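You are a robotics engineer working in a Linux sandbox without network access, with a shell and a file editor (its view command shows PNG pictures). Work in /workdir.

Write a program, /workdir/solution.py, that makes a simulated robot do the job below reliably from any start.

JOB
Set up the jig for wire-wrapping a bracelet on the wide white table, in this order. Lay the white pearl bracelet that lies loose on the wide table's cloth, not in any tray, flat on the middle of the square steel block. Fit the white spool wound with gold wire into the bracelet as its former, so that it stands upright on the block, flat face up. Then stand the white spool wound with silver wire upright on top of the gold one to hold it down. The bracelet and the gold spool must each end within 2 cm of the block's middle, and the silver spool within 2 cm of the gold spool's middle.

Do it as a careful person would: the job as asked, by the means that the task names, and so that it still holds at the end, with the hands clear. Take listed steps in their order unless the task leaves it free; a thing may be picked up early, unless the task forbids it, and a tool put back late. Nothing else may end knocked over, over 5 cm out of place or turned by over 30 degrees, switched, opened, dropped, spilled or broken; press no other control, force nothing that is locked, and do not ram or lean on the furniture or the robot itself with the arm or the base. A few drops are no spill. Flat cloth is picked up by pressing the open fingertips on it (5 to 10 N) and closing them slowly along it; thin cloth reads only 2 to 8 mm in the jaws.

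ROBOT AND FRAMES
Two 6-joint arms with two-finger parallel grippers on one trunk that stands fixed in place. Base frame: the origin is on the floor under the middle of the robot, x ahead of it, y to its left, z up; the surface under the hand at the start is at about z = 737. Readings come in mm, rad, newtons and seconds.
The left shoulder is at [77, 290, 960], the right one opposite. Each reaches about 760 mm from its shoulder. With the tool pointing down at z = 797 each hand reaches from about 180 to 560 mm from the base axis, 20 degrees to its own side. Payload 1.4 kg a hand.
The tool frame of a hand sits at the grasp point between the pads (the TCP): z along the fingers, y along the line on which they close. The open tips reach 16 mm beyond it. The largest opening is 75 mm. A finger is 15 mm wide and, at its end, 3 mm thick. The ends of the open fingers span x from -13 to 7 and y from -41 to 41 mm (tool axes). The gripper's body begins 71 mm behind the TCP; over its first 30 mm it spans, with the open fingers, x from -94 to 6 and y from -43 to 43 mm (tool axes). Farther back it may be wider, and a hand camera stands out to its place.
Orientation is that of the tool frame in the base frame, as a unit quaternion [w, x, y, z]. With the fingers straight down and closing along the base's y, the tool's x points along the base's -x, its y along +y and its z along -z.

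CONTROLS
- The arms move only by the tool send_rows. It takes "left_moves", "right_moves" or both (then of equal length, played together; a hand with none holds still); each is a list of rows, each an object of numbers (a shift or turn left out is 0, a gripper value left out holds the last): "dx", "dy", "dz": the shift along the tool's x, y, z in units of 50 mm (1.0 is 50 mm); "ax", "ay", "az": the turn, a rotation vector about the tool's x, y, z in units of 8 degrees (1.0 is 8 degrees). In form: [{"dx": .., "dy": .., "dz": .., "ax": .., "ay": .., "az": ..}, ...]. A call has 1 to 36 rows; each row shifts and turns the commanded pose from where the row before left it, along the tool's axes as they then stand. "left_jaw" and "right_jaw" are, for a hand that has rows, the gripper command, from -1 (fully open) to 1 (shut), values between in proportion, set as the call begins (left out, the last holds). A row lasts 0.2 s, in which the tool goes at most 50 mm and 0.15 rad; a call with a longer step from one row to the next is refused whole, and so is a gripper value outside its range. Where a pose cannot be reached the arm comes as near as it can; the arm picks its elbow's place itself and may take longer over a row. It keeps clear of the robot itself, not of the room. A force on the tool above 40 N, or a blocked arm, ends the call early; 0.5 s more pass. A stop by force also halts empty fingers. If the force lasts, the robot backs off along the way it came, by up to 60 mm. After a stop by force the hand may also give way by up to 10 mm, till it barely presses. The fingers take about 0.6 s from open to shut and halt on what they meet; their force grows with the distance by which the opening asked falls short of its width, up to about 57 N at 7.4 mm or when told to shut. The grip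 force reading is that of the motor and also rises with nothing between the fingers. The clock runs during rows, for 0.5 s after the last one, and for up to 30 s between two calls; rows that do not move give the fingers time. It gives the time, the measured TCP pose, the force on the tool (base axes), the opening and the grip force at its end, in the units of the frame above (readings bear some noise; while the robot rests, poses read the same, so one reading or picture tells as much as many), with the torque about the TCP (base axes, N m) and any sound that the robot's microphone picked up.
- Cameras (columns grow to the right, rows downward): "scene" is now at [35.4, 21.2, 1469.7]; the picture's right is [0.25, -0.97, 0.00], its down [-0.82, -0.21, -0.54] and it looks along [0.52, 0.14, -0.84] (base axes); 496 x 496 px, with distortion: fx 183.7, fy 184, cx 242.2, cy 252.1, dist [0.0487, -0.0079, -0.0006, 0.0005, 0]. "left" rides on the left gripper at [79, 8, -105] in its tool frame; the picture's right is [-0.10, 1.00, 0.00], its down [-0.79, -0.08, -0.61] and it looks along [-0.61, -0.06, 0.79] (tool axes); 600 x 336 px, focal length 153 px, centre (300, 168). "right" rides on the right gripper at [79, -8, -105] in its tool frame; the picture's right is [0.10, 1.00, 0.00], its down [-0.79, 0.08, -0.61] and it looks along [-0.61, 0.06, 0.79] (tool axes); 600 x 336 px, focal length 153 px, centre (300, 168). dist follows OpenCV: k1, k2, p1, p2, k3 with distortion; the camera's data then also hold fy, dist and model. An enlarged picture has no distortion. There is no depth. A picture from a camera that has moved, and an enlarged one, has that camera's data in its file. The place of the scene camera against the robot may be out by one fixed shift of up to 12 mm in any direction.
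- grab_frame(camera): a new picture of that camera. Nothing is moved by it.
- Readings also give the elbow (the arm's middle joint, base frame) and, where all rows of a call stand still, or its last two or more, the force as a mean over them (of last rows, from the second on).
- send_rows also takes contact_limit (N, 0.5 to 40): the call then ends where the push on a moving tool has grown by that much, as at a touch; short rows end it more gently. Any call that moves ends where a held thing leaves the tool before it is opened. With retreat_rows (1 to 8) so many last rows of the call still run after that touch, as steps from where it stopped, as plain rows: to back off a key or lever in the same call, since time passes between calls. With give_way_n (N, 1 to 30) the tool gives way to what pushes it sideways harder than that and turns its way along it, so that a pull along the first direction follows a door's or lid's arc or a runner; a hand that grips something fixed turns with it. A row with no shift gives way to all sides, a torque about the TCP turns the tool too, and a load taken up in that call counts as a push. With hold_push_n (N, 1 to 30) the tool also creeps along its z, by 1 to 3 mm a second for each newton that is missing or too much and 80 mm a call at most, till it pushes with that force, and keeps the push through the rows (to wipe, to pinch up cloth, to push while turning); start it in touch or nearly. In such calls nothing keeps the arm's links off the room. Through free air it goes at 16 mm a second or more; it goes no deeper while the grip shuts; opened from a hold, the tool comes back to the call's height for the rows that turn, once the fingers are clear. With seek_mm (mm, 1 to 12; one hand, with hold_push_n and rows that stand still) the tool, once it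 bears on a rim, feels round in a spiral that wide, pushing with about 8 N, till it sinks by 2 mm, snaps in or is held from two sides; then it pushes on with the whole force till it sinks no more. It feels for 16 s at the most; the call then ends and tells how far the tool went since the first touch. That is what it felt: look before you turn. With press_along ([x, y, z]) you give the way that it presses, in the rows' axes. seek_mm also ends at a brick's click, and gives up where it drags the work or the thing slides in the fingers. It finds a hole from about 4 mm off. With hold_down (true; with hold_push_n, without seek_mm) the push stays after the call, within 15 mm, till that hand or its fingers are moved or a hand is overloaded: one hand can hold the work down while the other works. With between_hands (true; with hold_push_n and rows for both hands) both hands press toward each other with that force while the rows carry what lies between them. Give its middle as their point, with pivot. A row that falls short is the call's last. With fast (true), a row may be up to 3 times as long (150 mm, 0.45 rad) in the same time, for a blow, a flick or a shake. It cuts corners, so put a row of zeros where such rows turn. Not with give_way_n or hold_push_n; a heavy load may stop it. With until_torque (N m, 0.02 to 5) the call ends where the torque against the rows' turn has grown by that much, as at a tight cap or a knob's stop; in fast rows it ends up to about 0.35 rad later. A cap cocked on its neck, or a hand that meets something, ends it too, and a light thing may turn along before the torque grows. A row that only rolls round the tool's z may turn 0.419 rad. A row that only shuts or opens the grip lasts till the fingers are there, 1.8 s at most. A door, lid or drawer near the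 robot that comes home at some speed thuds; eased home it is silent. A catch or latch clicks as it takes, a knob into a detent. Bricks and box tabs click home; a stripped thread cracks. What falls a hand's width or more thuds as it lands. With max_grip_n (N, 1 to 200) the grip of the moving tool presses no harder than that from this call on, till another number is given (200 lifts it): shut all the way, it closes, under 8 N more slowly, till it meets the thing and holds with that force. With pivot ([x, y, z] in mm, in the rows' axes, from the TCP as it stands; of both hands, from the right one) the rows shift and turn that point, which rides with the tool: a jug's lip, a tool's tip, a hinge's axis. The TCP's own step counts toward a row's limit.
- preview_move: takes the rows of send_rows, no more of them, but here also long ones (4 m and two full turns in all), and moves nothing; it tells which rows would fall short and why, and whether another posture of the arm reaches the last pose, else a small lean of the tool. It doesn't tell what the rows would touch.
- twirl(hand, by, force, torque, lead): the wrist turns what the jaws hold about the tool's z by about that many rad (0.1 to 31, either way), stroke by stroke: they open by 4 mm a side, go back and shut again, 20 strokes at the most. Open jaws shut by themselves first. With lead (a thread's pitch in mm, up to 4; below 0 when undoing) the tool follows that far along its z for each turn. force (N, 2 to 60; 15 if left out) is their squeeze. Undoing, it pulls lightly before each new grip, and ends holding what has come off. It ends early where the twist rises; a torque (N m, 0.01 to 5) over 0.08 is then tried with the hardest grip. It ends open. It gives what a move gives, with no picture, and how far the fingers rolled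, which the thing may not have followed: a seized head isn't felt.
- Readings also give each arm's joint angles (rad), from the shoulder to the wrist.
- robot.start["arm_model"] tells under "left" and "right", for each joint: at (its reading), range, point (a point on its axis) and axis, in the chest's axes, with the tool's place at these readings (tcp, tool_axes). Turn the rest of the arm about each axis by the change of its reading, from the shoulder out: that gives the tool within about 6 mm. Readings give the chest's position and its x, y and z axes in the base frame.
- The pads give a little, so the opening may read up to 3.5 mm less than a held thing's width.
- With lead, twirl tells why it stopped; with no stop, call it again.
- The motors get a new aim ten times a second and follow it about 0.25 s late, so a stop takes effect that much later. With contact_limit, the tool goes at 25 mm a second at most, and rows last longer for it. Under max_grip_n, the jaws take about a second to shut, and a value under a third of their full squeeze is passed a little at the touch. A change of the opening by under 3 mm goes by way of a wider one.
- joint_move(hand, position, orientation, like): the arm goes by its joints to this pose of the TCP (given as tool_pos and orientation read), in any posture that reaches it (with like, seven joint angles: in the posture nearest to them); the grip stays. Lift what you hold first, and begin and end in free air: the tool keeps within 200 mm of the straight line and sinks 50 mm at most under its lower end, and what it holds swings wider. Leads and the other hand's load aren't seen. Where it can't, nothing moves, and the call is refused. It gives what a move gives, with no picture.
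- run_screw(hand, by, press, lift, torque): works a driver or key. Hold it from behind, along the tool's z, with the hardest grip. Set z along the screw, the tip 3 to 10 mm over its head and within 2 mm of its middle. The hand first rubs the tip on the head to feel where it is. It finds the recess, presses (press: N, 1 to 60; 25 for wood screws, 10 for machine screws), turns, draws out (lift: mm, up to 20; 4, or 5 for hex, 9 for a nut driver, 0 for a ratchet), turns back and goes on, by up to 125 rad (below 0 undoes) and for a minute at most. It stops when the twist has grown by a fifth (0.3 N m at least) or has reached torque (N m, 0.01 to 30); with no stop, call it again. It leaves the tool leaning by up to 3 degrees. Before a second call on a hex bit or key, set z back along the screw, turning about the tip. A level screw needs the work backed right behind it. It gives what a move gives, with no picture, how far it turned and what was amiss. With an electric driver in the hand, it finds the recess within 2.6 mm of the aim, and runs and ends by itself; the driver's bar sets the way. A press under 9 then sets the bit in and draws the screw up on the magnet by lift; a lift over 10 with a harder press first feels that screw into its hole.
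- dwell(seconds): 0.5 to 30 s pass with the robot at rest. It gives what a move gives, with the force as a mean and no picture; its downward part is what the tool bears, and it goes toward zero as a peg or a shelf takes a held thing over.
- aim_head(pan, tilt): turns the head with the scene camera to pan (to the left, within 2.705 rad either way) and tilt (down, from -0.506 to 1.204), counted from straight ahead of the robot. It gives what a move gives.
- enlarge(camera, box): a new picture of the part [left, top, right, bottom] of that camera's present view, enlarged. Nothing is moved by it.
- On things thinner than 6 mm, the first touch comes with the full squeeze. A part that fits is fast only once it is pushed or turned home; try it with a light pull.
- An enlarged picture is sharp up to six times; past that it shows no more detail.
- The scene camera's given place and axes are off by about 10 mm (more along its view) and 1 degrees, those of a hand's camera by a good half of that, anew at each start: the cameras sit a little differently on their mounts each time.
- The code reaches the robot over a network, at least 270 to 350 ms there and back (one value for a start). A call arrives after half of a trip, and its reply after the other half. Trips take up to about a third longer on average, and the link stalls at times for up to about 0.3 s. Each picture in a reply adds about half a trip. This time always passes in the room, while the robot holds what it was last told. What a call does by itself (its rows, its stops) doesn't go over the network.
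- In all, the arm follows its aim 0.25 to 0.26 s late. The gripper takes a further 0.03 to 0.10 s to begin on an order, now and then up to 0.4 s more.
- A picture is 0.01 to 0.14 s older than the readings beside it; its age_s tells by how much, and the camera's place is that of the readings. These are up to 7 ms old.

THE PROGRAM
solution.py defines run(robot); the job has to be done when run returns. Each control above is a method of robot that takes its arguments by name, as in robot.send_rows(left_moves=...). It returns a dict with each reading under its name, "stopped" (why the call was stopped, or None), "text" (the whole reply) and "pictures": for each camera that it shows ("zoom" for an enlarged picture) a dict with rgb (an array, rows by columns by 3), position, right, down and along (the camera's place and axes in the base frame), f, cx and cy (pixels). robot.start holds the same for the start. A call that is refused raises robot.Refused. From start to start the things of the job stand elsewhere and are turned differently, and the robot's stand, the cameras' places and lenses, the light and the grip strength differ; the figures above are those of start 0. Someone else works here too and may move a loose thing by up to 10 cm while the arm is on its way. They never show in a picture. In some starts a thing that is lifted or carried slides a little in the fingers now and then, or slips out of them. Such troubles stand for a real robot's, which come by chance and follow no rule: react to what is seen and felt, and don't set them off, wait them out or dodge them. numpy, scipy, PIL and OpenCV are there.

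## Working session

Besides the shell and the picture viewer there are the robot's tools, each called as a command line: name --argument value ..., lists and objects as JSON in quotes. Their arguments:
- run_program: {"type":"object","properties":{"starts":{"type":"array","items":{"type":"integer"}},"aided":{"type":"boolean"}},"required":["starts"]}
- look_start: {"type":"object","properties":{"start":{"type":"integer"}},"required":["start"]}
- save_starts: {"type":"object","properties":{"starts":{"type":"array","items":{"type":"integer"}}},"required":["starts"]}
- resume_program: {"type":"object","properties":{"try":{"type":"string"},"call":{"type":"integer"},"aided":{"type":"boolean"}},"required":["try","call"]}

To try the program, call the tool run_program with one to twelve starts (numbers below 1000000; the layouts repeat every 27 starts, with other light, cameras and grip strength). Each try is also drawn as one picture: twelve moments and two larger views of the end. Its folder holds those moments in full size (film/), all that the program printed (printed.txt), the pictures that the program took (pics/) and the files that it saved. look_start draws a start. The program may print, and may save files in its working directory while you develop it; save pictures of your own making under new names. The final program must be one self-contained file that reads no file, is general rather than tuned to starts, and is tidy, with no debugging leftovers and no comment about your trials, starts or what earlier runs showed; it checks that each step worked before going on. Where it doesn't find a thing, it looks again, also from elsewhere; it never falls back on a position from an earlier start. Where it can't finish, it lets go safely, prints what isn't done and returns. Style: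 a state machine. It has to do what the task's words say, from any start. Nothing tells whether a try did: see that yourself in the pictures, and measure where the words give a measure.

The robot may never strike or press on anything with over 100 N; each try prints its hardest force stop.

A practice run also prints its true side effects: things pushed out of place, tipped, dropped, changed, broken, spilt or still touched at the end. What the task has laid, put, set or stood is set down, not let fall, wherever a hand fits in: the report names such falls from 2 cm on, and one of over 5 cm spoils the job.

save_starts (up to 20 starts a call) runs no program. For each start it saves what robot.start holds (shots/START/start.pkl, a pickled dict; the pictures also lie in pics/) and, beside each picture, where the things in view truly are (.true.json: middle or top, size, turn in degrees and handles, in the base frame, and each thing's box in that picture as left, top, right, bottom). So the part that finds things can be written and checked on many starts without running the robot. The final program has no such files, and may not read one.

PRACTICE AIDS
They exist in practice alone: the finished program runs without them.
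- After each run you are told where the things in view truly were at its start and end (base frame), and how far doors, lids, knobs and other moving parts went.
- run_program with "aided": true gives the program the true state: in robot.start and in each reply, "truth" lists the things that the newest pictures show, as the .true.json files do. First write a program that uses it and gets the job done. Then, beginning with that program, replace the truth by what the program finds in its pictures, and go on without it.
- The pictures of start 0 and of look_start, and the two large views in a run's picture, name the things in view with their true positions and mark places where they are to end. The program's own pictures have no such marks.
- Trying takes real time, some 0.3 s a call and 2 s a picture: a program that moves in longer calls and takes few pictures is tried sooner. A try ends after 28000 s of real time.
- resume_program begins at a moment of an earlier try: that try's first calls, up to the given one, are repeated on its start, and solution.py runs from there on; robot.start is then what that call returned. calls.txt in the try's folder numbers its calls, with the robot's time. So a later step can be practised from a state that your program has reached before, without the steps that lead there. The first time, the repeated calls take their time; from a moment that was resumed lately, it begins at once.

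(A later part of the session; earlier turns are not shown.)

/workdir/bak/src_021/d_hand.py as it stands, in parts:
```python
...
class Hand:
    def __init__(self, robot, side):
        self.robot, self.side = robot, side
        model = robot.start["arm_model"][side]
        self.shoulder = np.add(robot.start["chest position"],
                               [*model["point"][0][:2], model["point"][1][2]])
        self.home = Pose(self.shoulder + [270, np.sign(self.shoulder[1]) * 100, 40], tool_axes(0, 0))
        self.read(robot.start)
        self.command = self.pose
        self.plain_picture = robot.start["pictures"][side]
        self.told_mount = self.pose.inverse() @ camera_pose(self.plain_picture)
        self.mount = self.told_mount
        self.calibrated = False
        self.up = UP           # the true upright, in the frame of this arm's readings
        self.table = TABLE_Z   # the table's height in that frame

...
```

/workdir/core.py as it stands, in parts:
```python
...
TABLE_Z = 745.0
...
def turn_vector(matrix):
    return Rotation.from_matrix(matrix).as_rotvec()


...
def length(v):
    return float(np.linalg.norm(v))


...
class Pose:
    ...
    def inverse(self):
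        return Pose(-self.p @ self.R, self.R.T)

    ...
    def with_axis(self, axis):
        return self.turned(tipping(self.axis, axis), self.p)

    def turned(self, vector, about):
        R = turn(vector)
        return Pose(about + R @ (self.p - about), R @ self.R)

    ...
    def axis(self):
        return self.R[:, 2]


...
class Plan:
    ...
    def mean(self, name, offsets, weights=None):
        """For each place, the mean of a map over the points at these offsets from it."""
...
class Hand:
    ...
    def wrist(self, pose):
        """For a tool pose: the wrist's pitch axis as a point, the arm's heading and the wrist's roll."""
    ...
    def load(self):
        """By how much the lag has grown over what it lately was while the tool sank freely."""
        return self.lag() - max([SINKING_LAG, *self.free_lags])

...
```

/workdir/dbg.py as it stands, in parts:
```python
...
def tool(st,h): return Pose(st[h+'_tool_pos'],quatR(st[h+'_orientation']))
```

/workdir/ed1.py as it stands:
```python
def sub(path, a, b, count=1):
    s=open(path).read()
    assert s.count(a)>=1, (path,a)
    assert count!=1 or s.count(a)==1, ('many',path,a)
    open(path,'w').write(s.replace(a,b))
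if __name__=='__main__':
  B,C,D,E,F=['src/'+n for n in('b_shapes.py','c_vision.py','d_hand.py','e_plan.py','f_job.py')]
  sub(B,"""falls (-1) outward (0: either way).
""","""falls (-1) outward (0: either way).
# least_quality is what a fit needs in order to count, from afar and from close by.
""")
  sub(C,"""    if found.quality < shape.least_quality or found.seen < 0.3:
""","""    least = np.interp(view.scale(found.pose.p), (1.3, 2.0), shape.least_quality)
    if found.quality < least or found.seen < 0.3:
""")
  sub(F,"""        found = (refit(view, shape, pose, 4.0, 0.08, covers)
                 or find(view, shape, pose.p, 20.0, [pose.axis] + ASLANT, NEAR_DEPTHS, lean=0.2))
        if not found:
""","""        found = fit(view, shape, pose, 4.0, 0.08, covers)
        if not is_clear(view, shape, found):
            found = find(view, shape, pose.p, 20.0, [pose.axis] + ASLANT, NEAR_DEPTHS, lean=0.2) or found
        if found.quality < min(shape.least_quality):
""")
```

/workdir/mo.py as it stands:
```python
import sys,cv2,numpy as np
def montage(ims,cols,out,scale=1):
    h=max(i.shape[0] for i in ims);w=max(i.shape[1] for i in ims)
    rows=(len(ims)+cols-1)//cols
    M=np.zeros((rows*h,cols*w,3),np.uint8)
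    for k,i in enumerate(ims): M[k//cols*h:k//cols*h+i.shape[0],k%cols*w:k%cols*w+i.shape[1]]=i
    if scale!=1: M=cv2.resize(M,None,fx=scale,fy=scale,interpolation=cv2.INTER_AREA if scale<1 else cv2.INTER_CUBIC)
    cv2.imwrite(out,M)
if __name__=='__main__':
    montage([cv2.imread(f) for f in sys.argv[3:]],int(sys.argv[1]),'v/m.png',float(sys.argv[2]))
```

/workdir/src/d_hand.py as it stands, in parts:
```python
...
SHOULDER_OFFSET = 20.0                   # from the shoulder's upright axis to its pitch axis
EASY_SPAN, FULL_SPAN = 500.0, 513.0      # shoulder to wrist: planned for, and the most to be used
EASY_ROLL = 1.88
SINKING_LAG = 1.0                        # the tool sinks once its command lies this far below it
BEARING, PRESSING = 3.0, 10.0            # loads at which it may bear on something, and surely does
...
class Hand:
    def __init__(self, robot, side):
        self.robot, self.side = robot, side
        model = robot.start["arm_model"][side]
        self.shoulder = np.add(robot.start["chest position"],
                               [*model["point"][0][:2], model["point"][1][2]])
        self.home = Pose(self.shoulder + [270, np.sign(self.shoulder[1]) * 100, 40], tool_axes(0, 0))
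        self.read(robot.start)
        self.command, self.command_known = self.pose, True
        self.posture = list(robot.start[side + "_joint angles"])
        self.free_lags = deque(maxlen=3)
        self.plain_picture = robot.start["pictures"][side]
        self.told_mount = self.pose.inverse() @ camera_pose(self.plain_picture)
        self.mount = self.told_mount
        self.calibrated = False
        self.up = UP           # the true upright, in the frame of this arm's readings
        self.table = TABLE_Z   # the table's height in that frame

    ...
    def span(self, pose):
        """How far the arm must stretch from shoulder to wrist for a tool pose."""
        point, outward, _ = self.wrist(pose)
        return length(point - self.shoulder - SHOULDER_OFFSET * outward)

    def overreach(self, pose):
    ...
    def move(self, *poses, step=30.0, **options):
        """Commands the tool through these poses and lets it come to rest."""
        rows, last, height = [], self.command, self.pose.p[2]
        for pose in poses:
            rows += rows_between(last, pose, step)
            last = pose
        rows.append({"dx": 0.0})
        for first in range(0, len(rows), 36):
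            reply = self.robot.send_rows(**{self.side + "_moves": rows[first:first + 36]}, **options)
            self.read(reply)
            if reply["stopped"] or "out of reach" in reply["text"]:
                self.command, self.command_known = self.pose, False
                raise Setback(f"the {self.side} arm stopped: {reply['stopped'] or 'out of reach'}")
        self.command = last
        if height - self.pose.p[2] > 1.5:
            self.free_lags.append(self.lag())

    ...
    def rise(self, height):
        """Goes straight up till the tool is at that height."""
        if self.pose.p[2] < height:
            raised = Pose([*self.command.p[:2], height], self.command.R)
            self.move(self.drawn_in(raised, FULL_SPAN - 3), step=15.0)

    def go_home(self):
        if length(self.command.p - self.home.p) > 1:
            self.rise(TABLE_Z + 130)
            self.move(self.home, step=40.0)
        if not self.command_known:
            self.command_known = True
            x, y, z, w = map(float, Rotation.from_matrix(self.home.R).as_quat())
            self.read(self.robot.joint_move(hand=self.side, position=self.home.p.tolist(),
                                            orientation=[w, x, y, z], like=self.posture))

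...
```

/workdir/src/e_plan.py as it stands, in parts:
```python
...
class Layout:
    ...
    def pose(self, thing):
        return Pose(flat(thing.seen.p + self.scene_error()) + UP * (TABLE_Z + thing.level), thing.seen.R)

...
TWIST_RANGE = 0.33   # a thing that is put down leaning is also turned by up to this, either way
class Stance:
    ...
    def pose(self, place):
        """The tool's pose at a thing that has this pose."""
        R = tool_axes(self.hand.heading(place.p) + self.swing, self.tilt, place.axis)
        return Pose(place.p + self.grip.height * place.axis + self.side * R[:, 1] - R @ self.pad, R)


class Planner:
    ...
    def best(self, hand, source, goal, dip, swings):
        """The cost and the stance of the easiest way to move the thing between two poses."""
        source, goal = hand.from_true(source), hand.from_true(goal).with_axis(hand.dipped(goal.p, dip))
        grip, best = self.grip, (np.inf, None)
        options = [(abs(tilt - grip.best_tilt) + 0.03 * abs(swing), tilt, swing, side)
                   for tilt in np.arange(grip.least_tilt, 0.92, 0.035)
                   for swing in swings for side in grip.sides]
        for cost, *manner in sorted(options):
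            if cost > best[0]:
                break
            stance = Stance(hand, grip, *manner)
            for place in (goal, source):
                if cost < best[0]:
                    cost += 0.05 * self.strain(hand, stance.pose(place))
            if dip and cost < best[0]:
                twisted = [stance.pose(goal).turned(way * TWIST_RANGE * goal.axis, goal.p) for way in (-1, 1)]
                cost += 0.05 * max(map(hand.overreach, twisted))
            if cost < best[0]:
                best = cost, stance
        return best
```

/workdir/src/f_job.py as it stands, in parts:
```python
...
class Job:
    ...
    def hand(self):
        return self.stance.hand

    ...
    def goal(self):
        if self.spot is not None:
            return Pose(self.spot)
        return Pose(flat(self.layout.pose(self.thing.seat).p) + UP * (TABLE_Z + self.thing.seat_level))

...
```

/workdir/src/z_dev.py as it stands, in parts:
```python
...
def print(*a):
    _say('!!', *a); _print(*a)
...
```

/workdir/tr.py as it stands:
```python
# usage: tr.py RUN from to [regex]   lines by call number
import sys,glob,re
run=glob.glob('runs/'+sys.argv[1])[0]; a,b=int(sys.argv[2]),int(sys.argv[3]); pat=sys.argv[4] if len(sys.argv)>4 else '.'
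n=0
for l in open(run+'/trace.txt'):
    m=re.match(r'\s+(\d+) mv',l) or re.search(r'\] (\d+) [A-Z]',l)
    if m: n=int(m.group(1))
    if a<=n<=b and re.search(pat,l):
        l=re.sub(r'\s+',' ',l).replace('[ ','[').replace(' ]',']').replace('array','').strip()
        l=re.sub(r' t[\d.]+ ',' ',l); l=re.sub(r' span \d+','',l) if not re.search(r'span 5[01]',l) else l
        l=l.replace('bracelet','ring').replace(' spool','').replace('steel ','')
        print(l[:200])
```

```bash
cd /workdir; cat dbg.py; python -c "
import pickle
s=pickle.load(open('runs/022_start16/start.pkl','rb'))
import pprint
pprint.pprint(s['arm_model']['left'])
"; grep -n '!!' runs/022_start16/trace.txt | head -40
```

```text
import pickle,cv2,numpy as np,time
from core import *
from mo import montage
from lib0 import quatR
np.set_printoptions(precision=1,suppress=True,linewidth=170)
def draw(pic,view,items,zoom=1,crop=None,size=None):
    im=pic['rgb'][...,::-1].copy()
    im[view.blind>0,0]=np.minimum(255,im[view.blind>0,0].astype(int)+50)
    o=np.zeros(2)
    if crop is not None:
        c=view.project(crop[0]);h=int(crop[1]*view.scale(crop[0]));o=np.round(c-h)
        im=cv2.warpAffine(im,np.array([[1,0,-o[0]],[0,1,-o[1]]],float),(2*h,2*h));zoom=size/(2*h)
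    im=cv2.resize(im,None,fx=zoom,fy=zoom,interpolation=cv2.INTER_CUBIC)
    for shape,pose in items:
        ol=shape.outline(pose.inward(view.camera.p),False)
        for (u,v),ch in zip((view.project(pose.outward(ol.points))-o+.5)*zoom-.5,ol.channel):
            cv2.circle(im,(int(u*8),int(v*8)),8,(255,0,0) if ch else (0,0,255),-1,cv2.LINE_AA,3)
    return im
def label(im,t):
    cv2.putText(im,t,(3,14),0,.45,(0,0,0),3);cv2.putText(im,t,(3,14),0,.45,(0,255,255),1);return im
def tool(st,h): return Pose(st[h+'_tool_pos'],quatR(st[h+'_orientation']))
{'at': [0.71576, 0.18343, 0.0, 1.54881, 1.40569, 1.56888, 0.71332],
 'axis': [[0.0, 0.0, -1.0],
          [0.6562, 0.7546, 0.0],
          [0.0, 0.0, 0.0],
          [0.6562, 0.7546, 0.0],
          [0.6562, 0.7546, 0.0],
          [0.7546, -0.6562, 0.0036],
          [-0.0014, 0.0038, 1.0]],
 'point': [[60.0, 300.0, -40.9],
           [75.1, 286.9, 0.0],
           [75.1, 286.9, 0.0],
           [111.4, 255.3, 259.6],
           [301.2, 90.3, 279.4],
           [331.2, 64.2, 205.5],
           [301.4, 90.0, 170.1]],
 'range': [[-2.58309, 3.01942],
           [-1.53589, 2.05949],
           [0.0, 0.0],
           [0.03491, 3.05433],
           [-1.53589, 1.53589],
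           [0.03491, 3.10669],
           [-2.05949, 2.05949]],
 'slides': [False, False, False, False, False, False, False],
 'tcp': [257.6, 89.6, 39.0],
 'tool_axes': [[-1.0, 0.0025, -0.0014],
               [0.0025, 1.0, -0.0038],
               [0.0014, -0.0038, -1.0]]}
205:!! carry: the left arm stopped: stopped in row 6 (left hand): the held thing left the tool; the commanded pose is now the measured one
278:!! inspect: the silver spool is not as it should be
343:!! inspect: the silver spool is not as it should be
415:!! inspect: the bracelet is not as it should be
469:!! approach: the left hand does not see the gold spool
546:!! survey: the right arm stopped: out of reach
552:!! survey: the right arm stopped: out of reach
558:!! survey: the right arm stopped: out of reach
564:!! survey: the right arm stopped: out of reach
570:!! survey: the right arm stopped: out of reach
713:!! survey: the silver spool is not to be found
727:!! survey: the silver spool is not to be found
741:!! survey: the silver spool is not to be found
755:!! survey: the silver spool is not to be found
768:!! approach: the left hand does not see the silver spool
783:!! survey: the silver spool is not to be found
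790:!! Not done: placing the silver spool.
```

```bash
cd /workdir; cat > t_bend.py <<'E'
import sys,glob
from show import *
rows=[]
for run in sorted(glob.glob('runs/022_*')):
    L=load(run); st=pickle.load(open(run+'/start.pkl','rb'))
    class R: start=st
    H={s:Hand(R,s) for s in('left','right')}
    for e in L:
        if e['call']!='send_rows': continue
        s='left' if 'left_moves' in e['args'] else 'right'
        h=H[s]; T=tool(e['r'],s); q=e['r'][s+'_joint angles']
        pt,out,roll=h.wrist(T); d=pt-h.shoulder-20*out
        fore=np.arctan2(d@out,d[2])+np.arccos(min(1,length(d)/516))
        link=np.arctan2(T.axis@out,T.axis[2])%(2*np.pi)
        rows.append((q[4],link-fore,length(d),q[3],q[1],'out of reach' in e['r']['text']))
r=np.array(rows,float)
print(len(r)); df=r[:,1]-r[:,0]
np.set_printoptions(precision=3,suppress=True)
print('diff',np.percentile(df,[0,1,10,50,90,99,100]))
print('q5',np.percentile(r[:,0],[0,1,10,50,90,99,100]))
print(r[r[:,5]>0])
for lo in range(200,520,20):
    m=(r[:,2]>=lo)&(r[:,2]<lo+20)
    if m.any(): print(lo,m.sum(),df[m].mean().round(3),df[m].std().round(3),r[m,0].max())
E
python t_bend.py; python tr.py 022_start16 380 470 | head -60
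```

```text
2384
diff [0.235 0.24  0.245 0.252 0.264 0.28  0.284]
q5 [-0.173 -0.11   0.348  0.843  1.283  1.428  1.531]
[[  1.531   1.781 502.803   0.702   1.129   1.   ]
 [  1.522   1.768 500.5     0.733   1.08    1.   ]
 [  1.525   1.771 499.109   0.756   1.056   1.   ]
 [  1.531   1.778 499.262   0.754   1.051   1.   ]
 [  1.525   1.775 498.282   0.771   1.03    1.   ]]
240 31 0.281 0.002 -0.073
260 36 0.277 0.002 0.176
280 36 0.274 0.002 0.36
300 2 0.271 0.002 0.483
320 16 0.268 0.001 0.922
340 76 0.266 0.001 0.536
360 161 0.263 0.002 0.696
380 145 0.26 0.002 0.88
400 226 0.258 0.002 1.435
420 121 0.256 0.002 1.426
440 151 0.254 0.002 1.042
460 210 0.252 0.002 1.337
480 318 0.249 0.003 1.531
500 855 0.247 0.004 1.531
380 mv l p [387.9 -38.4 890.3] d [1.3 0. 0.7] lag [1.3 0. 0.7] F [-4.5, 3.6, -1.4] w 74.8 0.1
== revisit gold
== survey gold
381 mv l p [329.2 397.5 999.4] d [-58.7 435.9 109.1] lag [-0.8 -2.4 -0.6] F [-3.3, -1.6, -2.0] w 74.8 0.0
scene gold [402.6 106.3] q 0.25 other 0.20
scene silver [392.9 -21.5] q 0.27 other 0.25
choose ring right tilt -4 swing -25 -33.0 spot None [([389.5, -53.]), ([386.2, -36.1]), ([390.8, 93.3]), ([381.2, -34.5])] [-11.8 -13. 0.]
== approach ring
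388 mv r p [397.3 -66.7 867.5] d [68.9 332.1 -132.3] lag [1.4 0.6 1.6] F [-5.1, -3.6, -1.1] w 74.7 0.1
search ring [377.8 -41.4 766.7] lean [-4.5 2.2] 389 Br0.11/0.6 Br0.41/1.0 Br0.15/1.0 Br0.12/0.6 Br0.11/0.6 mount [7.7 0.6 -2.3]
== descend ring
390 mv r p [402.8 -62.3 822.8] d [5.4 4.2 -44.7] lag [2.5 2.5 3.5] F [0.6, 0.1, 1.2] w 26.1 0.1
track ring [380.6 -40.5 769.2] lean [-3.8 2.5] 391 Br0.44/0.9
392 mv r p [401.6 -64.1 821.] d [-1. -1.9 -1.6] lag [1.3 0.7 1.7] F [-8.4, -7.2, 0.8] w 26.1 0.1
393 mv r p [403.5 -62.8 808.6] d [1.9 1.3 -12.4] lag [1.3 1.8 3.4] F [-1.6, -1.3, 0.4] w 26.1 0.2
394 mv r p [404.1 -63.9 807.5] d [0.6 -1.1 -1.1] lag [2. 1.7 3.4] F [-1.9, -2.0, 1.0] w 26.1 0.0
395 mv r p [403.1 -63.9 806.2] d [-1. 0. -1.3] lag [1.8 1.6 3.2] F [-2.1, -1.8, 1.1] w 26.1 0.0
track ring [381.6 -39.8 768.8] lean [-3.7 2.2] 396 Br0.43/0.9
397 mv r p [403.7 -63.8 797.6] d [1. -0.2 -8.6] lag [1.1 1.6 2.8] F [-4.0, -2.5, -0.2] w 26.1 0.1
398 mv r p [403.7 -63.8 797.1] d [0. 0. -0.5] lag [0.8 1.3 3.8] F [-4.2, -2.2, 1.3] w 26.1 0.0
track ring [382.5 -39. 768.2] lean [-3.4 2.1] 399 Br0.45/0.8
400 mv r p [405.8 -62.6 786.4] d [2.6 0.9 -10.9] lag [1.5 2. 5.] F [-1.3, -0.4, 1.4] w 26.1 0.1
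401 mv r p [405.6 -62.4 786.5] d [-0.2 0.2 0.1] lag [2.5 2.6 6.] F [2.6, 2.2, 1.7] w 26.1 0.0
402 mv r p [405.3 -62.3 786.4] d [-0.3 0.1 -0.1] lag [3.3 3.2 6.8] F [-4.1, -3.0, 2.9] w 26.1 0.1
403 mv r p [405.3 -62.4 786.4] d [0. -0.1 0.] lag [4.1 3.8 7.8] F [-2.0, -0.1, 3.3] w 26.1 0.1
404 mv r p [405.5 -62.8 786.5] d [0.2 -0.4 0.1] lag [5. 3.9 8.9] F [-3.3, -0.6, 2.8] w 26.1 0.1
405 mv r p [405.3 -62.6 786.4] d [-0.2 0.2 -0.1] lag [5.8 4.2 9.8] F [0.2, 1.3, 4.1] w 26.1 0.2
406 mv r p [405. -62.1 786.6] d [-0.3 0.5 0.2] lag [6.2 5.1 11.] F [-2.4, -1.4, 4.4] w 26.1 0.1
407 mv r p [405.2 -62.5 786.7] d [0.2 -0.4 0.1] lag [6.9 5.5 12.2] F [-3.2, -3.4, 4.1] w 26.1 0.0
408 mv r p [405.2 -62.5 786.6] d [0. 0. -0.1] lag [7.5 5.8 13.2] F [-0.1, 0.6, 4.6] w 26.1 0.1
track ring [382.3 -38.6 768.1] lean [-3.4 2.3] 409 Br0.45/0.8
== grasp ring
410 mv r p [403.1 -60.4 786.4] d [-1.7 1.6 -0.1] lag [5.4 7.9 13.] F [1.0, 0.3, 4.7] w 7.9 19.9
held [0.2 31.6 17.4] lean [-0.2 1.2] 411 Br0.44/0.8
== lift ring
412 mv r p [400.5 -64.1 788.2] d [-2. -4.1 1.7] lag [2.8 4.2 0.8] F [0.7, 0.2, 0.1] w 7.9 19.5
413 mv r p [395.6 -68.5 792.4] d [-4.9 -4.4 4.2] lag [-2.1 -0.2 -8.2] F [-2.0, -1.1, -0.3] w 7.9 19.3
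414 mv r p [394.6 -69. 799.9] d [-1. -0.5 7.5] lag [-3.1 -0.7 -10.6] F [1.0, 0.7, -2.2] w 7.9 19.8
held [0.7 31.4 17.4] lean [-3.1 3.2] 415 Br0.33/0.7
== carry ring
416 mv r p [409.1 -76.3 792.5] d [15. -7.7 -6.9] lag [-1.6 -0.3 -7.7] F [9.6, 6.3, -1.7] w 7.9 19.6
held [0.4 31.4 18.] lean [-1.8 -0.1] 417 Br0.48/0.8
search block [392.5 -60.3 748.6] lean [-2.6 3.1] 418 Bl0.66/0.8 Bl0.58/0.8 Bl0.59/0.8 Bl0.57/0.7 mount [7.7 0.6 -2.3]
== align ring
held [0.5 31.3 17.9] lean [-1.3 -1.7] 419 Br0.39/0.8
track block [392.5 -60.5 749.] lean [-2.9 3.] 419 Br0.39/0.8 Bl0.64/0.8
OFF out -6.3 lat -11.7 h 4.5 lean 1.3 -1.7 lag -2 -1 -8 ring 409.8
420 mv r p [424.7 -81.5 801.5] d [16.7 -5.3 9.5] lag [1.2 0.8 2.8] F [-4.7, -2.4, 0.9] w 7.9 19.9
held [0.1 31.6 18.4] lean [1.2 -1.2] 421 Br0.38/0.7
track block [391.9 -61.6 749.4] lean [-2.6 3.3] 421 Br0.38/0.7 Bl0.63/0.9
OFF out 5.1 lat 0.4 h 14.2 lean 2.0 -0.0 lag 1 -0 2 ring 408.7
422 mv r p [419.9 -84.6 800.5] d [-4.4 -3.4 -0.6] lag [0.9 0.4 1.2] F [-5.9, -3.3, 0.3] w 7.9 19.6
held [0. 31.7 18.7] lean [0.4 0.] 423 Br0.38/0.7
track block [391.5 -61.1 749.1] lean [-2. 3.9] 423 Br0.38/0.7 Bl0.65/0.8
OFF out -1.0 lat 0.1 h 13.1 lean 0.4 -0.6 lag 1 -0 1 ring 408.7
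424 mv r p [419.4 -85. 797.9] d [-0.1 -0.8 -2.4] lag [0.5 -0.3 3.] F [-4.5, -2.3, 1.0] w 7.9 19.3
425 mv r p [419.2 -84.3 796.6] d [-0.2 0.7 -1.3] lag [0.2 -0.6 3.3] F [-4.4, -3.2, 0.1] w 7.9 19.2
426 mv r p [420.2 -83.8 794.6] d [1. 0.5 -2.] lag [0.9 -0.5 2.8] F [-5.0, -3.4, 1.1] w 7.9 19.8
== lower ring
held [0.7 31.3 17.9] lean [-0.4 0.3] 427 Br0.38/0.8Exception ignored on flushing sys.stdout:
BrokenPipeError: [Errno 32] Broken pipe
```

```bash
cd /workdir; cat > t_home.py <<'E'
import sys,glob
from show import *
for run in sorted(glob.glob('runs/022_*')):
    L=load(run); st=pickle.load(open(run+'/start.pkl','rb'))
    class R: start=st
    H={s:Hand(R,s) for s in('left','right')}
    out=[]
    for e in L:
        if e['call'] not in('send_rows','joint_move'): continue
        s=e['args'].get('hand') or ('left' if 'left_moves' in e['args'] else 'right')
        h=H[s]; T=tool(e['r'],s)
        if length(T.p-h.home.p)<40: out.append(f"{s[0]}{'J' if e['call']!='send_rows' else ''}{length(T.p-h.home.p):.1f}/{length(turn_vector(T.R@h.home.R.T)):.3f}")
    print(run[5:],' '.join(out))
E
python t_home.py
```

```text
022_start10 l2.3/0.010 r2.4/0.009 l3.3/0.003 l5.8/0.015 l9.4/0.007 l4.0/0.015 l2.0/0.015 l0.8/0.010 r4.7/0.007 r6.4/0.009 r6.9/0.015 rJ1.4/0.007 l3.1/0.017 r5.8/0.017 r10.1/0.025 rJ1.7/0.015 r3.0/0.006 r8.5/0.063 r5.8/0.072 r10.1/0.066 r7.6/0.064 r7.7/0.068 r10.7/0.056 r12.6/0.064 r10.3/0.065
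022_start11 l4.2/0.008 r3.8/0.008 l4.2/0.019 l6.3/0.015 l3.9/0.009 l5.5/0.012
022_start12 l1.5/0.008 r5.1/0.017 r4.7/0.017 l1.9/0.015 lJ0.8/0.007 l1.5/0.007 l6.4/0.009
022_start13 l2.2/0.012 r0.5/0.007 l6.9/0.014 l6.3/0.016 l4.4/0.017
022_start14 l1.8/0.007 r3.4/0.007 r3.4/0.014 l5.2/0.013 l2.2/0.009 r4.4/0.006
022_start15 l2.0/0.011 r1.6/0.009 l4.0/0.016 l4.1/0.011 l4.6/0.016 l3.7/0.016 l3.2/0.021
022_start16 l1.4/0.009 r2.9/0.015 r2.1/0.010 l0.9/0.008 l1.1/0.011 lJ1.3/0.011 l3.0/0.006 l3.7/0.009 l2.3/0.010 l2.9/0.014 l2.6/0.011 r2.8/0.012 rJ2.6/0.011 l2.2/0.012 r3.6/0.011 l2.2/0.007 r4.3/0.013 l4.2/0.004 l4.5/0.004 l3.3/0.006 r2.8/0.010 l2.3/0.003 r4.9/0.005 l2.6/0.003 l2.8/0.004 l2.2/0.004 r2.0/0.006 l3.1/0.009 r1.3/0.009 l2.9/0.006 l3.3/0.006 l2.2/0.006 r3.2/0.005 l1.3/0.002 r2.7/0.010 l4.4/0.009 l5.3/0.009 l4.2/0.010 r1.1/0.013 l0.6/0.009 l2.2/0.006 r2.6/0.010 l2.2/0.003 r3.2/0.012 l3.9/0.012 l4.1/0.013 l3.2/0.012
022_start9 l2.3/0.014 r1.2/0.009 r1.8/0.011 l2.0/0.004 r2.5/0.003 r6.0/0.021 l2.1/0.007 r2.1/0.006 l1.5/0.004 r1.7/0.007 r3.0/0.006 l3.9/0.007 r4.8/0.011 r5.4/0.015
```

```bash
cd /workdir; cat > ed4.py <<'E'
from ed1 import sub
B,C,D,E,F=['src/'+n for n in('b_shapes.py','c_vision.py','d_hand.py','e_plan.py','f_job.py')]
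sub(D,"""EASY_SPAN, FULL_SPAN = 500.0, 513.0      # shoulder to wrist: planned for, and the most to be used
EASY_ROLL = 1.88
""","""ARM_LENGTH = 516.0                       # from there to the wrist's pitch axis, stretched out
EASY_SPAN, FULL_SPAN = 489.0, 509.0      # how much of that is planned for, and the most to be used
EASY_BEND, FULL_BEND = 1.70, 1.76        # the same for the wrist's pitch
EASY_ROLL = 1.88
""")
sub(D,"""        self.command, self.command_known = self.pose, True
""","""        self.command = self.pose
""")
sub(D,"""        \"\"\"How far the arm must stretch from shoulder to wrist for a tool pose.\"\"\"
        point, outward, _ = self.wrist(pose)
        return length(point - self.shoulder - SHOULDER_OFFSET * outward)
""","""        \"\"\"How far the arm must stretch for a tool pose; a wrist bent too far counts as stretch.\"\"\"
        point, outward, _ = self.wrist(pose)
        arm = point - self.shoulder - SHOULDER_OFFSET * outward
        forearm = np.arctan2(arm @ outward, arm[2]) + np.arccos(min(1.0, length(arm) / ARM_LENGTH))
        bend = np.pi - np.arctan2(pose.axis @ outward, -pose.axis[2]) - forearm
        return max(length(arm), EASY_SPAN + (FULL_SPAN - EASY_SPAN) * (bend - EASY_BEND) / (FULL_BEND - EASY_BEND))
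""")
sub(D,"""                self.command, self.command_known = self.pose, False
""","""                self.command = self.pose
""")
sub(D,"""        if length(self.command.p - self.home.p) > 1:
            self.rise(TABLE_Z + 130)
            self.move(self.home, step=40.0)
        if not self.command_known:
            self.command_known = True
""","""        \"\"\"Parks the hand. A stop or a strained reach can shift the arm's own aim; that is undone here.\"\"\"
        if length(self.command.p - self.home.p) < 1:
            return
        self.rise(TABLE_Z + 130)
        self.move(self.home, step=40.0)
        error = self.home.inverse() @ self.pose
        if length(error.p) > 8 or length(turn_vector(error.R)) > 0.03:
""")
sub(E,"""            if dip and cost < best[0]:
                twisted = [stance.pose(goal).turned(way * TWIST_RANGE * goal.axis, goal.p) for way in (-1, 1)]
                cost += 0.05 * max(map(hand.overreach, twisted))
""","""            if dip and cost < best[0]:
                upright = stance.pose(goal.with_axis(hand.up))
                twisted = [upright.turned(way * TWIST_RANGE * hand.up, goal.p) for way in (-1, 1)]
                cost += 0.05 * max(map(hand.overreach, twisted))
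""")
E
python ed4.py; grep -n "FULL_SPAN\|EASY_SPAN" src/*.py; cat tab.py | head -40; python tr.py 022_start9 95 112
```

```text
src/d_hand.py:8:EASY_SPAN, FULL_SPAN = 489.0, 509.0      # how much of that is planned for, and the most to be used
src/d_hand.py:94:        return max(length(arm), EASY_SPAN + (FULL_SPAN - EASY_SPAN) * (bend - EASY_BEND) / (FULL_BEND - EASY_BEND))
src/d_hand.py:99:        return max(0.0, self.span(pose) - EASY_SPAN) + 200 * max(0.0, abs(roll) - EASY_ROLL)
src/d_hand.py:101:    def drawn_in(self, pose, span=EASY_SPAN):
src/d_hand.py:138:            self.move(self.drawn_in(raised, FULL_SPAN - 3), step=15.0)
src/f_job.py:223:        hand.move(hand.drawn_in(pose.shifted(UP * 80)), hand.drawn_in(pose.shifted(UP * 35), FULL_SPAN - 5),
src/f_job.py:227:                                                    hand.pose.p), FULL_SPAN - 2))
src/f_job.py:268:                hand.move(hand.drawn_in(hand.command.shifted(UP * lacking), FULL_SPAN - 3), step=10.0)
src/f_job.py:279:            hand.move(hand.drawn_in(self.holding_pose(end), FULL_SPAN - 5), step=20.0)
src/f_job.py:324:        hand.move(hand.drawn_in(pose, FULL_SPAN - 2), step=10.0)
src/f_job.py:367:            if twist and hand.overreach(pose) < FULL_SPAN - EASY_SPAN - 1:
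src/f_job.py:396:            hand.move(hand.drawn_in(hand.command.shifted(wanted), FULL_SPAN - 2), step=3.0)
import json,pickle,glob
import numpy as np
for s in range(27):
    th={}
    for c in ['scene','left','right']:
        for t in json.load(open(f'shots/{s}/pics/000_{c}.true.json'))['things']:
            th[(t['name'],tuple(t['centre']))]=t
    d=pickle.load(open(f'shots/{s}/start.pkl','rb'))
    print(s,'head',d['head pan, tilt'],'L',d['left_tool_pos'],'R',d['right_tool_pos'], 'chest', d['chest position'], d['pictures']['scene']['position'])
    for k,t in sorted(th.items()):
        if 'napkin' in k[0]: continue
        print('    ',k[0],t['centre'],t.get('size'),t.get('yaw'),t.get('tilt'))
track gold [525.1 169.6 749.3] lean [-0.6 3.9] 95 Sp0.59/1.0
96 mv l p [520.2 172.2 783.7] d [-1.8 0.5 -10.5] lag [-1.4 0.5 3.1] F [-3.2, 0.4, 2.0] w 75.1 0.1
97 mv l p [523.2 170.6 782.7] d [3. -1.6 -1.] lag [-0.3 -0.2 3.4] F [-3.3, 0.4, 2.0] w 75.1 0.1
98 mv l p [523.3 170.8 782.3] d [0.1 0.2 -0.4] lag [1. -0.8 4.6] F [-1.1, -0.1, 1.7] w 75.1 0.0
99 mv l p [521.5 171.3 780.6] d [-1.8 0.5 -1.7] lag [0.4 -0.8 4.4] F [-3.0, 0.9, 1.2] w 75.1 0.0
100 mv l p [521.6 171.2 779.1] d [0.1 -0.1 -1.5] lag [-0.1 -1. 3.6] F [-0.6, 0.2, 1.6] w 75.1 0.1
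track gold [525.8 169.7 749.9] lean [-0.5 3.9] 101 Sp0.58/1.0
== grasp gold
102 mv l p [524. 171.4 780.] d [2.1 0.7 1.1] lag [2.3 -0.8 4.5] F [0.8, -0.5, 0.0] w 0.0 10.3
!! grasp: the fingers missed the gold
== recover gold
103 mv l p [524. 171.3 780.1] d [0. -0.1 0.1] lag [0. -0.1 0.1] F [1.9, -1.3, -0.9] w 0.0 10.1
104 mv l p [524.1 171.4 780.1] d [0.1 0.1 0.] lag [0.1 0. 0.1] F [1.5, -1.3, 0.0] w 74.5 0.1
105 mv l p [520.4 172.4 840.5] d [-3.7 1. 60.4] lag [-3.6 1. -9.4] F [-1.0, -0.8, -2.0] w 74.5 0.1
search gold [520.1 165.6 748.8] lean [-0.7 3.8] 106 Sp0.62/1.0 Sp0.62/1.0 Sp0.62/1.0 Sp0.62/1.0 Sp0.62/1.0 mount [0. 0. 0.]
== revisit gold
107 mv l p [520.7 172.6 840.7] d [-0.5 0.5 0.6] lag [-3.3 1.2 -9.2] F [0.0, -0.6, -1.6] w 74.5 0.1
108 mv l p [541.2 -4.2 856.7] d [20.5 -176.8 16.] lag [1.4 0.7 6.8] F [-5.5, 3.5, 0.1] w 74.5 0.1 span 500
== inspect gold
REL brace NONE NONE 110 Br0.08 Bl0.17
111 mv l p [519.6 9.9 864.] d [-22.2 14.5 7.7] lag [1. 1.5 -5.9] F [6.5, -3.6, 1.8] w 74.5 0.3
REL brace NONE NONE 112 Br0.07 Bl0.24
!! inspect: the block is not as it should be
== survey gold
```

```bash
cd /workdir; python tr.py 022_start9 78 96; python - <<'E'
from show import *
L=load('runs/022_start9')
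for e in L:
    fs=[f for f in e['fits'] if f[0]=='Fingers']
    if fs: print(e['n'],e['args']['camera'],[round(f[4],2) for f in fs])
E
for r in 10 11 12 13 14 15 16; do python - <<E
from show import *
L=load('runs/022_start$r')
print($r,[(e['n'],e['args']['camera'],[round(f[4],2) for f in e['fits'] if f[0]=='Fingers']) for e in L if any(f[0]=='Fingers' for f in e['fits'])])
E
done
```

```text
83 mv l p [512. 169.9 865.8] d [183.5 -229.3 -135.4] lag [-1.6 0.8 1.3] F [-1.5, 0.6, 0.6] w 75.1 0.0
search gold [520.1 166.8 747.1] lean [-0.6 3.5] 85 Sp0.63/1.0 Sp0.63/1.0 Sp0.63/1.0 Sp0.63/1.0 mount [0. 0. 0.]
== descend gold
86 mv l p [518.6 166.7 818.2] d [6. -3. -47.8] lag [1.5 -1.8 6.5] F [0.1, 0.2, 2.6] w 75.1 0.1
track gold [523.2 169.9 748.1] lean [-0.7 3.8] 87 Sp0.60/1.0
88 mv l p [515. 167.7 812.5] d [-4.2 1. -5.3] lag [-2. -0.7 0.8] F [-1.7, -0.1, 1.0] w 75.1 0.1
89 mv l p [521.8 171.3 803.6] d [6.8 3.6 -8.9] lag [-1.5 -1.3 3.9] F [-1.6, 0.3, 0.8] w 75.1 0.1
90 mv l p [521.5 172.4 798.4] d [-0.3 1.1 -5.2] lag [-1. -0.7 4.] F [-1.6, 0.4, 1.6] w 75.1 0.1
91 mv l p [521.5 172.3 797.5] d [0. -0.1 -0.9] lag [-0.5 -0.3 4.2] F [-3.1, 0.1, -0.1] w 75.1 0.1
92 mv l p [521. 171.9 796.3] d [-0.5 -0.4 -1.2] lag [-0.5 -0.3 4.1] F [-1.9, 0.5, 0.9] w 75.1 0.0
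93 mv l p [521.1 171.9 796.1] d [0.1 0. -0.2] lag [-0.5 -0.3 4.9] F [-1.8, 0.2, 1.4] w 75.1 0.1
94 mv l p [521.2 171.9 794.4] d [0.1 0. -1.7] lag [-0.3 -0.3 4.2] F [-0.7, 0.4, 1.4] w 75.1 0.1
track gold [525.1 169.6 749.3] lean [-0.6 3.9] 95 Sp0.59/1.0
96 mv l p [520.2 172.2 783.7] d [-1.8 0.5 -10.5] lag [-1.4 0.5 3.1] F [-3.2, 0.4, 2.0] w 75.1 0.1
19 right [0.33, 0.78, 0.78]
84 left [0.22, 0.28, 0.3]
109 left [0.16, 0.76, 0.76]
10 [(10, 'left', [0.79, 0.79, 0.79]), (398, 'right', [0.71, 0.71, 0.71])]
11 [(10, 'left', [0.57, 0.57, 0.48])]
12 [(10, 'right', [0.36, 0.72, 0.26]), (69, 'left', [0.34, 0.66, 0.66])]
13 [(10, 'left', [0.81, 0.81, 0.81])]
14 [(10, 'right', [0.82, 0.82, 0.82]), (66, 'left', [0.74, 0.74, 0.74])]
15 [(10, 'left', [0.78, 0.78, 0.78])]
16 [(10, 'right', [0.76, 0.76, 0.76]), (73, 'left', [0.76, 0.76, 0.76])]
```

```bash
cd /workdir; python show.py 022_start9 2 1.0 84 109 101 95
```

```text
(no output)
```

View /workdir/v/m.png

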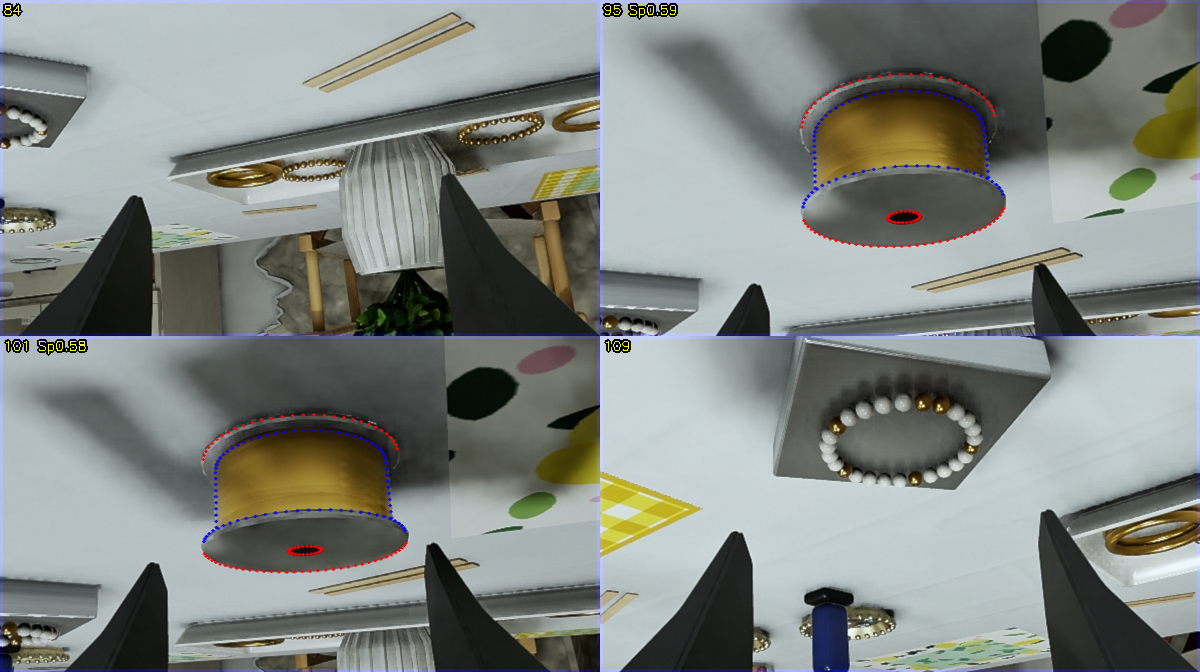

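```bash
cd /workdir; grep -n '!!' runs/022_start10/trace.txt | head -30; python tr.py 022_start10 316 350
```

```text
260:!! align: the bracelet is no longer where it was seen
291:!! inspect: the steel block is not as it should be
449:!! inspect: the bracelet is not as it should be
480:!! grasp: the fingers missed the gold spool
652:!! align: the bracelet is no longer where it was seen
819:!! ease_in: the right arm stopped: stopped in row 2 (right hand): the force on the tool passed its limit at 40 N (the readings are from after the stop); the commanded pose is now the measured one
851:!! inspect: the bracelet is not as it should be
975:!! align: the bracelet is no longer where it was seen
1231:!! centre: the bracelet is no longer where it was seen
1234:!! recover: the right arm stopped: stopped in row 2 (right hand): the force on the tool passed its limit at 40 N (the readings are from after the stop); the commanded pose is now the measured one
1266:!! inspect: the bracelet is not as it should be
1444:!! inspect: the bracelet is not as it should be
1610:!! carry: the bracelet is out of reach with this grip
1674:!! carry: the bracelet is out of reach with this grip
1709:!! inspect: the bracelet is not as it should be
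2076:!! carry: the right hand does not see the bracelet
2108:!! Not done: placing the silver spool.
319 mv l p [538.4 29.1 886.5] d [206.7 -372.6 -110.4] lag [4.2 -2.8 6.7] F [3.9, -2.9, 3.1] w 75.0 0.0
search gold [539.9 24.1 755.9] lean [0. 3.2] 320 Sp0.19/0.9 Sp0.18/0.9 Sp0.25/1.0 Sp0.18/0.9 Sp0.55/1.0 mount [0.1 2.7 7.8]
== descend gold
321 mv l p [541.7 25.6 828.2] d [4.4 -3.8 -56.2] lag [3.1 -0.3 6.7] F [-6.8, 4.0, 1.5] w 75.0 0.1
track gold [543.2 23.9 757.1] lean [0.5 3.8] 322 Sp0.53/1.0
323 mv l p [541.3 26.3 824.6] d [-0.7 1.2 -3.7] lag [2.9 0.3 3.] F [7.4, -3.7, 0.3] w 75.0 0.1 span 502
324 mv l p [543.6 25.5 811.5] d [2.3 -0.8 -13.1] lag [3.1 0.4 5.8] F [-1.4, 0.8, 1.5] w 75.0 0.0 span 502
325 mv l p [543.7 25.2 809.] d [0.1 -0.3 -2.5] lag [3.7 0.2 7.1] F [2.7, -1.0, 1.6] w 75.0 0.1 span 502
326 mv l p [542.1 27.2 802.5] d [-1.6 2. -6.5] lag [2.6 1.9 2.2] F [-8.7, 5.1, -0.2] w 75.0 0.2 span 502
327 mv l p [541.7 25.9 795.4] d [-0.4 -1.3 -7.1] lag [0.9 2.5 -5.2] F [2.6, -0.8, -0.6] w 75.0 0.0 span 502
328 mv l p [544.8 24.5 800.9] d [3.1 -1.4 5.5] lag [2.2 1.7 0.] F [-0.6, 0.7, -0.3] w 75.0 0.1 span 502
329 mv l p [542.8 25.1 796.8] d [-2. 0.6 -4.1] lag [1.5 1.6 -3.8] F [1.7, -0.9, 0.4] w 75.0 0.0 span 502
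track gold [545.4 23.7 758.9] lean [1.4 3.9] 330 Sp0.55/1.0
331 mv l p [545.2 24.8 798.3] d [2.3 0. 1.3] lag [3.6 0.5 6.1] F [-0.5, -0.2, 1.3] w 75.0 0.0 span 502
332 mv l p [544.8 24.9 794.9] d [-0.4 0.1 -3.4] lag [4.2 0.4 8.] F [-1.6, -0.4, 1.0] w 75.0 0.0 span 502
333 mv l p [544.4 25.3 792.7] d [-0.4 0.4 -2.2] lag [4.3 0.8 8.] F [-3.4, 1.8, 1.2] w 75.0 0.0 span 502
334 mv l p [544.7 25.4 792.4] d [0.3 0.1 -0.3] lag [4.7 1.3 8.7] F [-1.3, 0.5, 1.4] w 75.0 0.1 span 502
335 mv l p [544.5 25.1 791.5] d [-0.2 -0.3 -0.9] lag [4.9 1.5 8.9] F [-0.9, -0.2, 2.2] w 75.0 0.0 span 502
336 mv l p [542.4 25.7 786.] d [-2.1 0.6 -5.5] lag [3. 2.3 4.6] F [-4.7, 2.8, 1.1] w 75.0 0.0 span 502
337 mv l p [544.5 24.5 785.1] d [2.1 -1.2 -0.9] lag [2.9 2.1 3.3] F [-4.0, 3.1, 0.5] w 75.0 0.0 span 502
track gold [546.5 23.7 758.6] lean [1.3 4.2] 338 Sp0.53/1.0
== grasp gold
339 mv l p [545. 24.4 784.6] d [0.2 0.1 -0.6] lag [3.4 2. 2.8] F [0.3, 0.1, 1.2] w 70.7 17.8 span 502
!! grasp: the fingers missed the gold
== recover gold
340 mv l p [546.3 25.8 786.6] d [1.3 1.4 2.] lag [1.3 1.4 2.] F [-8.2, 4.5, 1.2] w 70.7 17.3 span 504
341 mv l p [546.9 25.4 786.8] d [0.6 -0.4 0.2] lag [1.9 1. 2.2] F [-3.7, 2.0, -0.4] w 74.8 0.1 span 504
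342 mv l p [540. 29.6 831.] d [-6.9 4.2 44.2] lag [0.2 2.2 -8.2] F [5.7, -2.8, -0.2] w 74.8 0.1 span 509
search gold [547.7 22.4 758.5] lean [0.1 3.7] 343 Sp0.53/1.0 Sp0.19/1.0 Sp0.18/1.0 Sp0.53/1.0 Sp0.19/1.0 mount [0.1 2.7 7.8]
== revisit gold
== survey gold
344 mv l p [530.8 35. 863.9] d [-9.3 5.7 32.6] lag [-0.3 2.7 -11.1] F [4.0, -2.5, -0.6] w 74.8 0.1 span 509
345 mv l p [330.3 399.6 998.2] d [-200.5 364.6 134.3] lag [0.4 -0.5 -1.9] F [1.8, -0.4, -0.7] w 74.8 0.1
scene block [555.7 18.] q 0.60 other 0.24
scene silver [415.4 71.3] q 0.56 other 0.35
choose gold left tilt 26 swing 0 0.0 spot [413.9 -45. 745.] [([554.2, 12.5]), ([549.8, 22.4]), ([547.7, 22.4]), ([413.9, 65.8])] [-1.5 -5.5 0.]
== approach gold
```

```bash
cd /workdir; cat fails.py; python tr.py 022_start10 160 176; python show.py 022_start10 3 0.7 raw 484 721 881 1520 170 171; 
```

```text
# call numbers of the last picture before each '!!' about seeing
import sys,glob,re,pickle
for run in sorted(glob.glob('runs/'+sys.argv[1]),key=lambda r:int(r.split('start')[-1])):
    L=pickle.load(open(run+'/log.pkl','rb')); n=0
    for l in open(run+'/trace.txt'):
        m=re.match(r'\s+(\d+) mv',l) or re.search(r'\] (\d+) [A-Z]',l)
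        if m: n=max(n,int(m.group(1)))
        if l.startswith('!!') and re.search('see|seen',l):
            k=n
            while k<len(L) and L[k]['call']=='enlarge': k+=1
            e=L[k-1]; b={}
            for f in e['fits']: b[f[0][:2]]=max(b.get(f[0][:2],(0,0)),(round(f[4],2),round(f[5],2)))
            print(run[5:],k,l.strip()[3:70],b)
held [8.3 -0. 30.1] lean [-2.6 -3.8] 160 Sp0.64/0.8
track ring [554.1 25.5 759.2] lean [0.4 3.9] 160 Sp0.64/0.8 Br0.65/0.6
G out 0.8 lat -0.1 h 6.7 lean 4.5 -0.4 lag 14 0 17 ring 565.4
held [8.1 -0.1 30.4] lean [-2.7 -3.8] 161 Sp0.63/0.9
track ring [554.1 25.6 759.2] lean [0.4 4.] 161 Sp0.63/0.9 Br0.65/0.6
G out 1.1 lat 0.0 h 6.6 lean 4.6 -0.5 lag 14 0 17 ring 565.3
== unhook gold
162 mv l p [553.1 29.1 794.3] d [-1.1 1.7 -2.7] lag [-1.1 1.7 -2.7] F [-5.9, 3.6, -0.4] w 54.5 16.2 span 513
163 mv l p [547.8 32. 806.6] d [-5.3 2.9 12.3] lag [-1.1 1.7 -6.6] F [-9.9, 5.2, -2.1] w 54.5 16.8 span 510
== align gold
held [8.6 -0.1 29.8] lean [-2.2 -2.8] 164 Sp0.66/0.9
track ring [540.7 33.2 761.7] lean [-0. 3.5] 164 Br0.15/0.5 Br0.60/0.6 Br0.16/0.4 Br0.18/0.4 Br0.17/0.6
G out 6.0 lat -0.1 h 15.1 lean 2.9 -0.5 lag -3 -1 -6 ring 550.0
165 mv l p [541.9 35.4 809.6] d [-4.8 3.2 2.2] lag [-2.8 3.3 -3.9] F [-8.7, 4.6, -1.6] w 54.5 16.4
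held [8.7 -0.1 29.7] lean [-4.5 -7.6] 166 Sp0.65/0.9
track ring [538.6 34.4 768.9] lean [-0.9 2.2] 166 Sp0.65/0.9 Br0.63/0.6
G out 7.5 lat -0.2 h 12.7 lean 7.1 -0.1 lag -3 -1 -1 ring 547.5
167 mv l p [543.7 34. 813.9] d [1. -0.3 1.8] lag [0.6 1. 0.9] F [-7.8, 3.7, 0.0] w 54.5 16.6
168 mv l p [540.4 35.7 812.9] d [-3.3 1.7 -1.] lag [0.1 1.6 0.6] F [-7.0, 4.3, -1.4] w 54.5 16.7
held [8.8 -0.1 29.6] lean [-3.5 -6.] 169 Sp0.66/0.9
!! align: the ring is no longer where it was seen
== recover gold
170 mv l p [541. 36.5 813.1] d [0.3 1.1 -0.2] lag [0.3 1.1 -0.2] F [-4.3, 2.3, -0.8] w 54.5 15.8
== put_aside gold
171 mv l p [539.6 37.7 820.7] d [-1.4 1.2 7.6] lag [-1.1 2.3 -4.4] F [-4.2, 2.0, -1.3] w 54.5 16.6
172 mv l p [445.9 193. 819.8] d [-93.7 155.3 -0.9] lag [-0.6 0.5 -5.9] F [4.7, -1.2, -1.8] w 54.5 16.6
173 mv l p [447.8 192.9 798.6] d [1.9 -0.1 -21.2] lag [1. 0.7 3.3] F [-1.0, -0.5, 0.3] w 54.5 16.5
174 mv l p [446. 193.1 792.6] d [-1.8 0.2 -6.] lag [-0.5 1.4 1.8] F [-2.1, 0.9, 1.3] w 54.5 16.0
175 mv l p [447.5 192.8 791.4] d [1.5 -0.3 -1.2] lag [-0.6 1.8 1.6] F [-6.2, 1.4, 1.1] w 54.5 16.8
176 mv l p [447.6 192.2 790.] d [0.1 -0.6 -1.4] lag [0.6 0.9 2.5] F [-1.5, 0.5, 0.8] w 54.5 16.9Traceback (most recent call last):
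  File "/workdir/show.py", line 26, in <module>
    montage([image(e,ov) for e in L if e['n'] in ns],int(sys.argv[2]),'v/m.png',float(sys.argv[3]))
             ~~~~~^^^^^^
  File "/workdir/show.py", line 11, in image
    p=pic_of(e)
  File "/workdir/show.py", line 8, in pic_of
    p=dict(list(e['r']['pictures'].values())[0]); p['rgb']=cv2.imdecode(p['rgb'],1); return p
           ~~~~~~~~~~~~~~~~~~~~~~~~~~~~~~~~~^^^
IndexError: list index out of range
```

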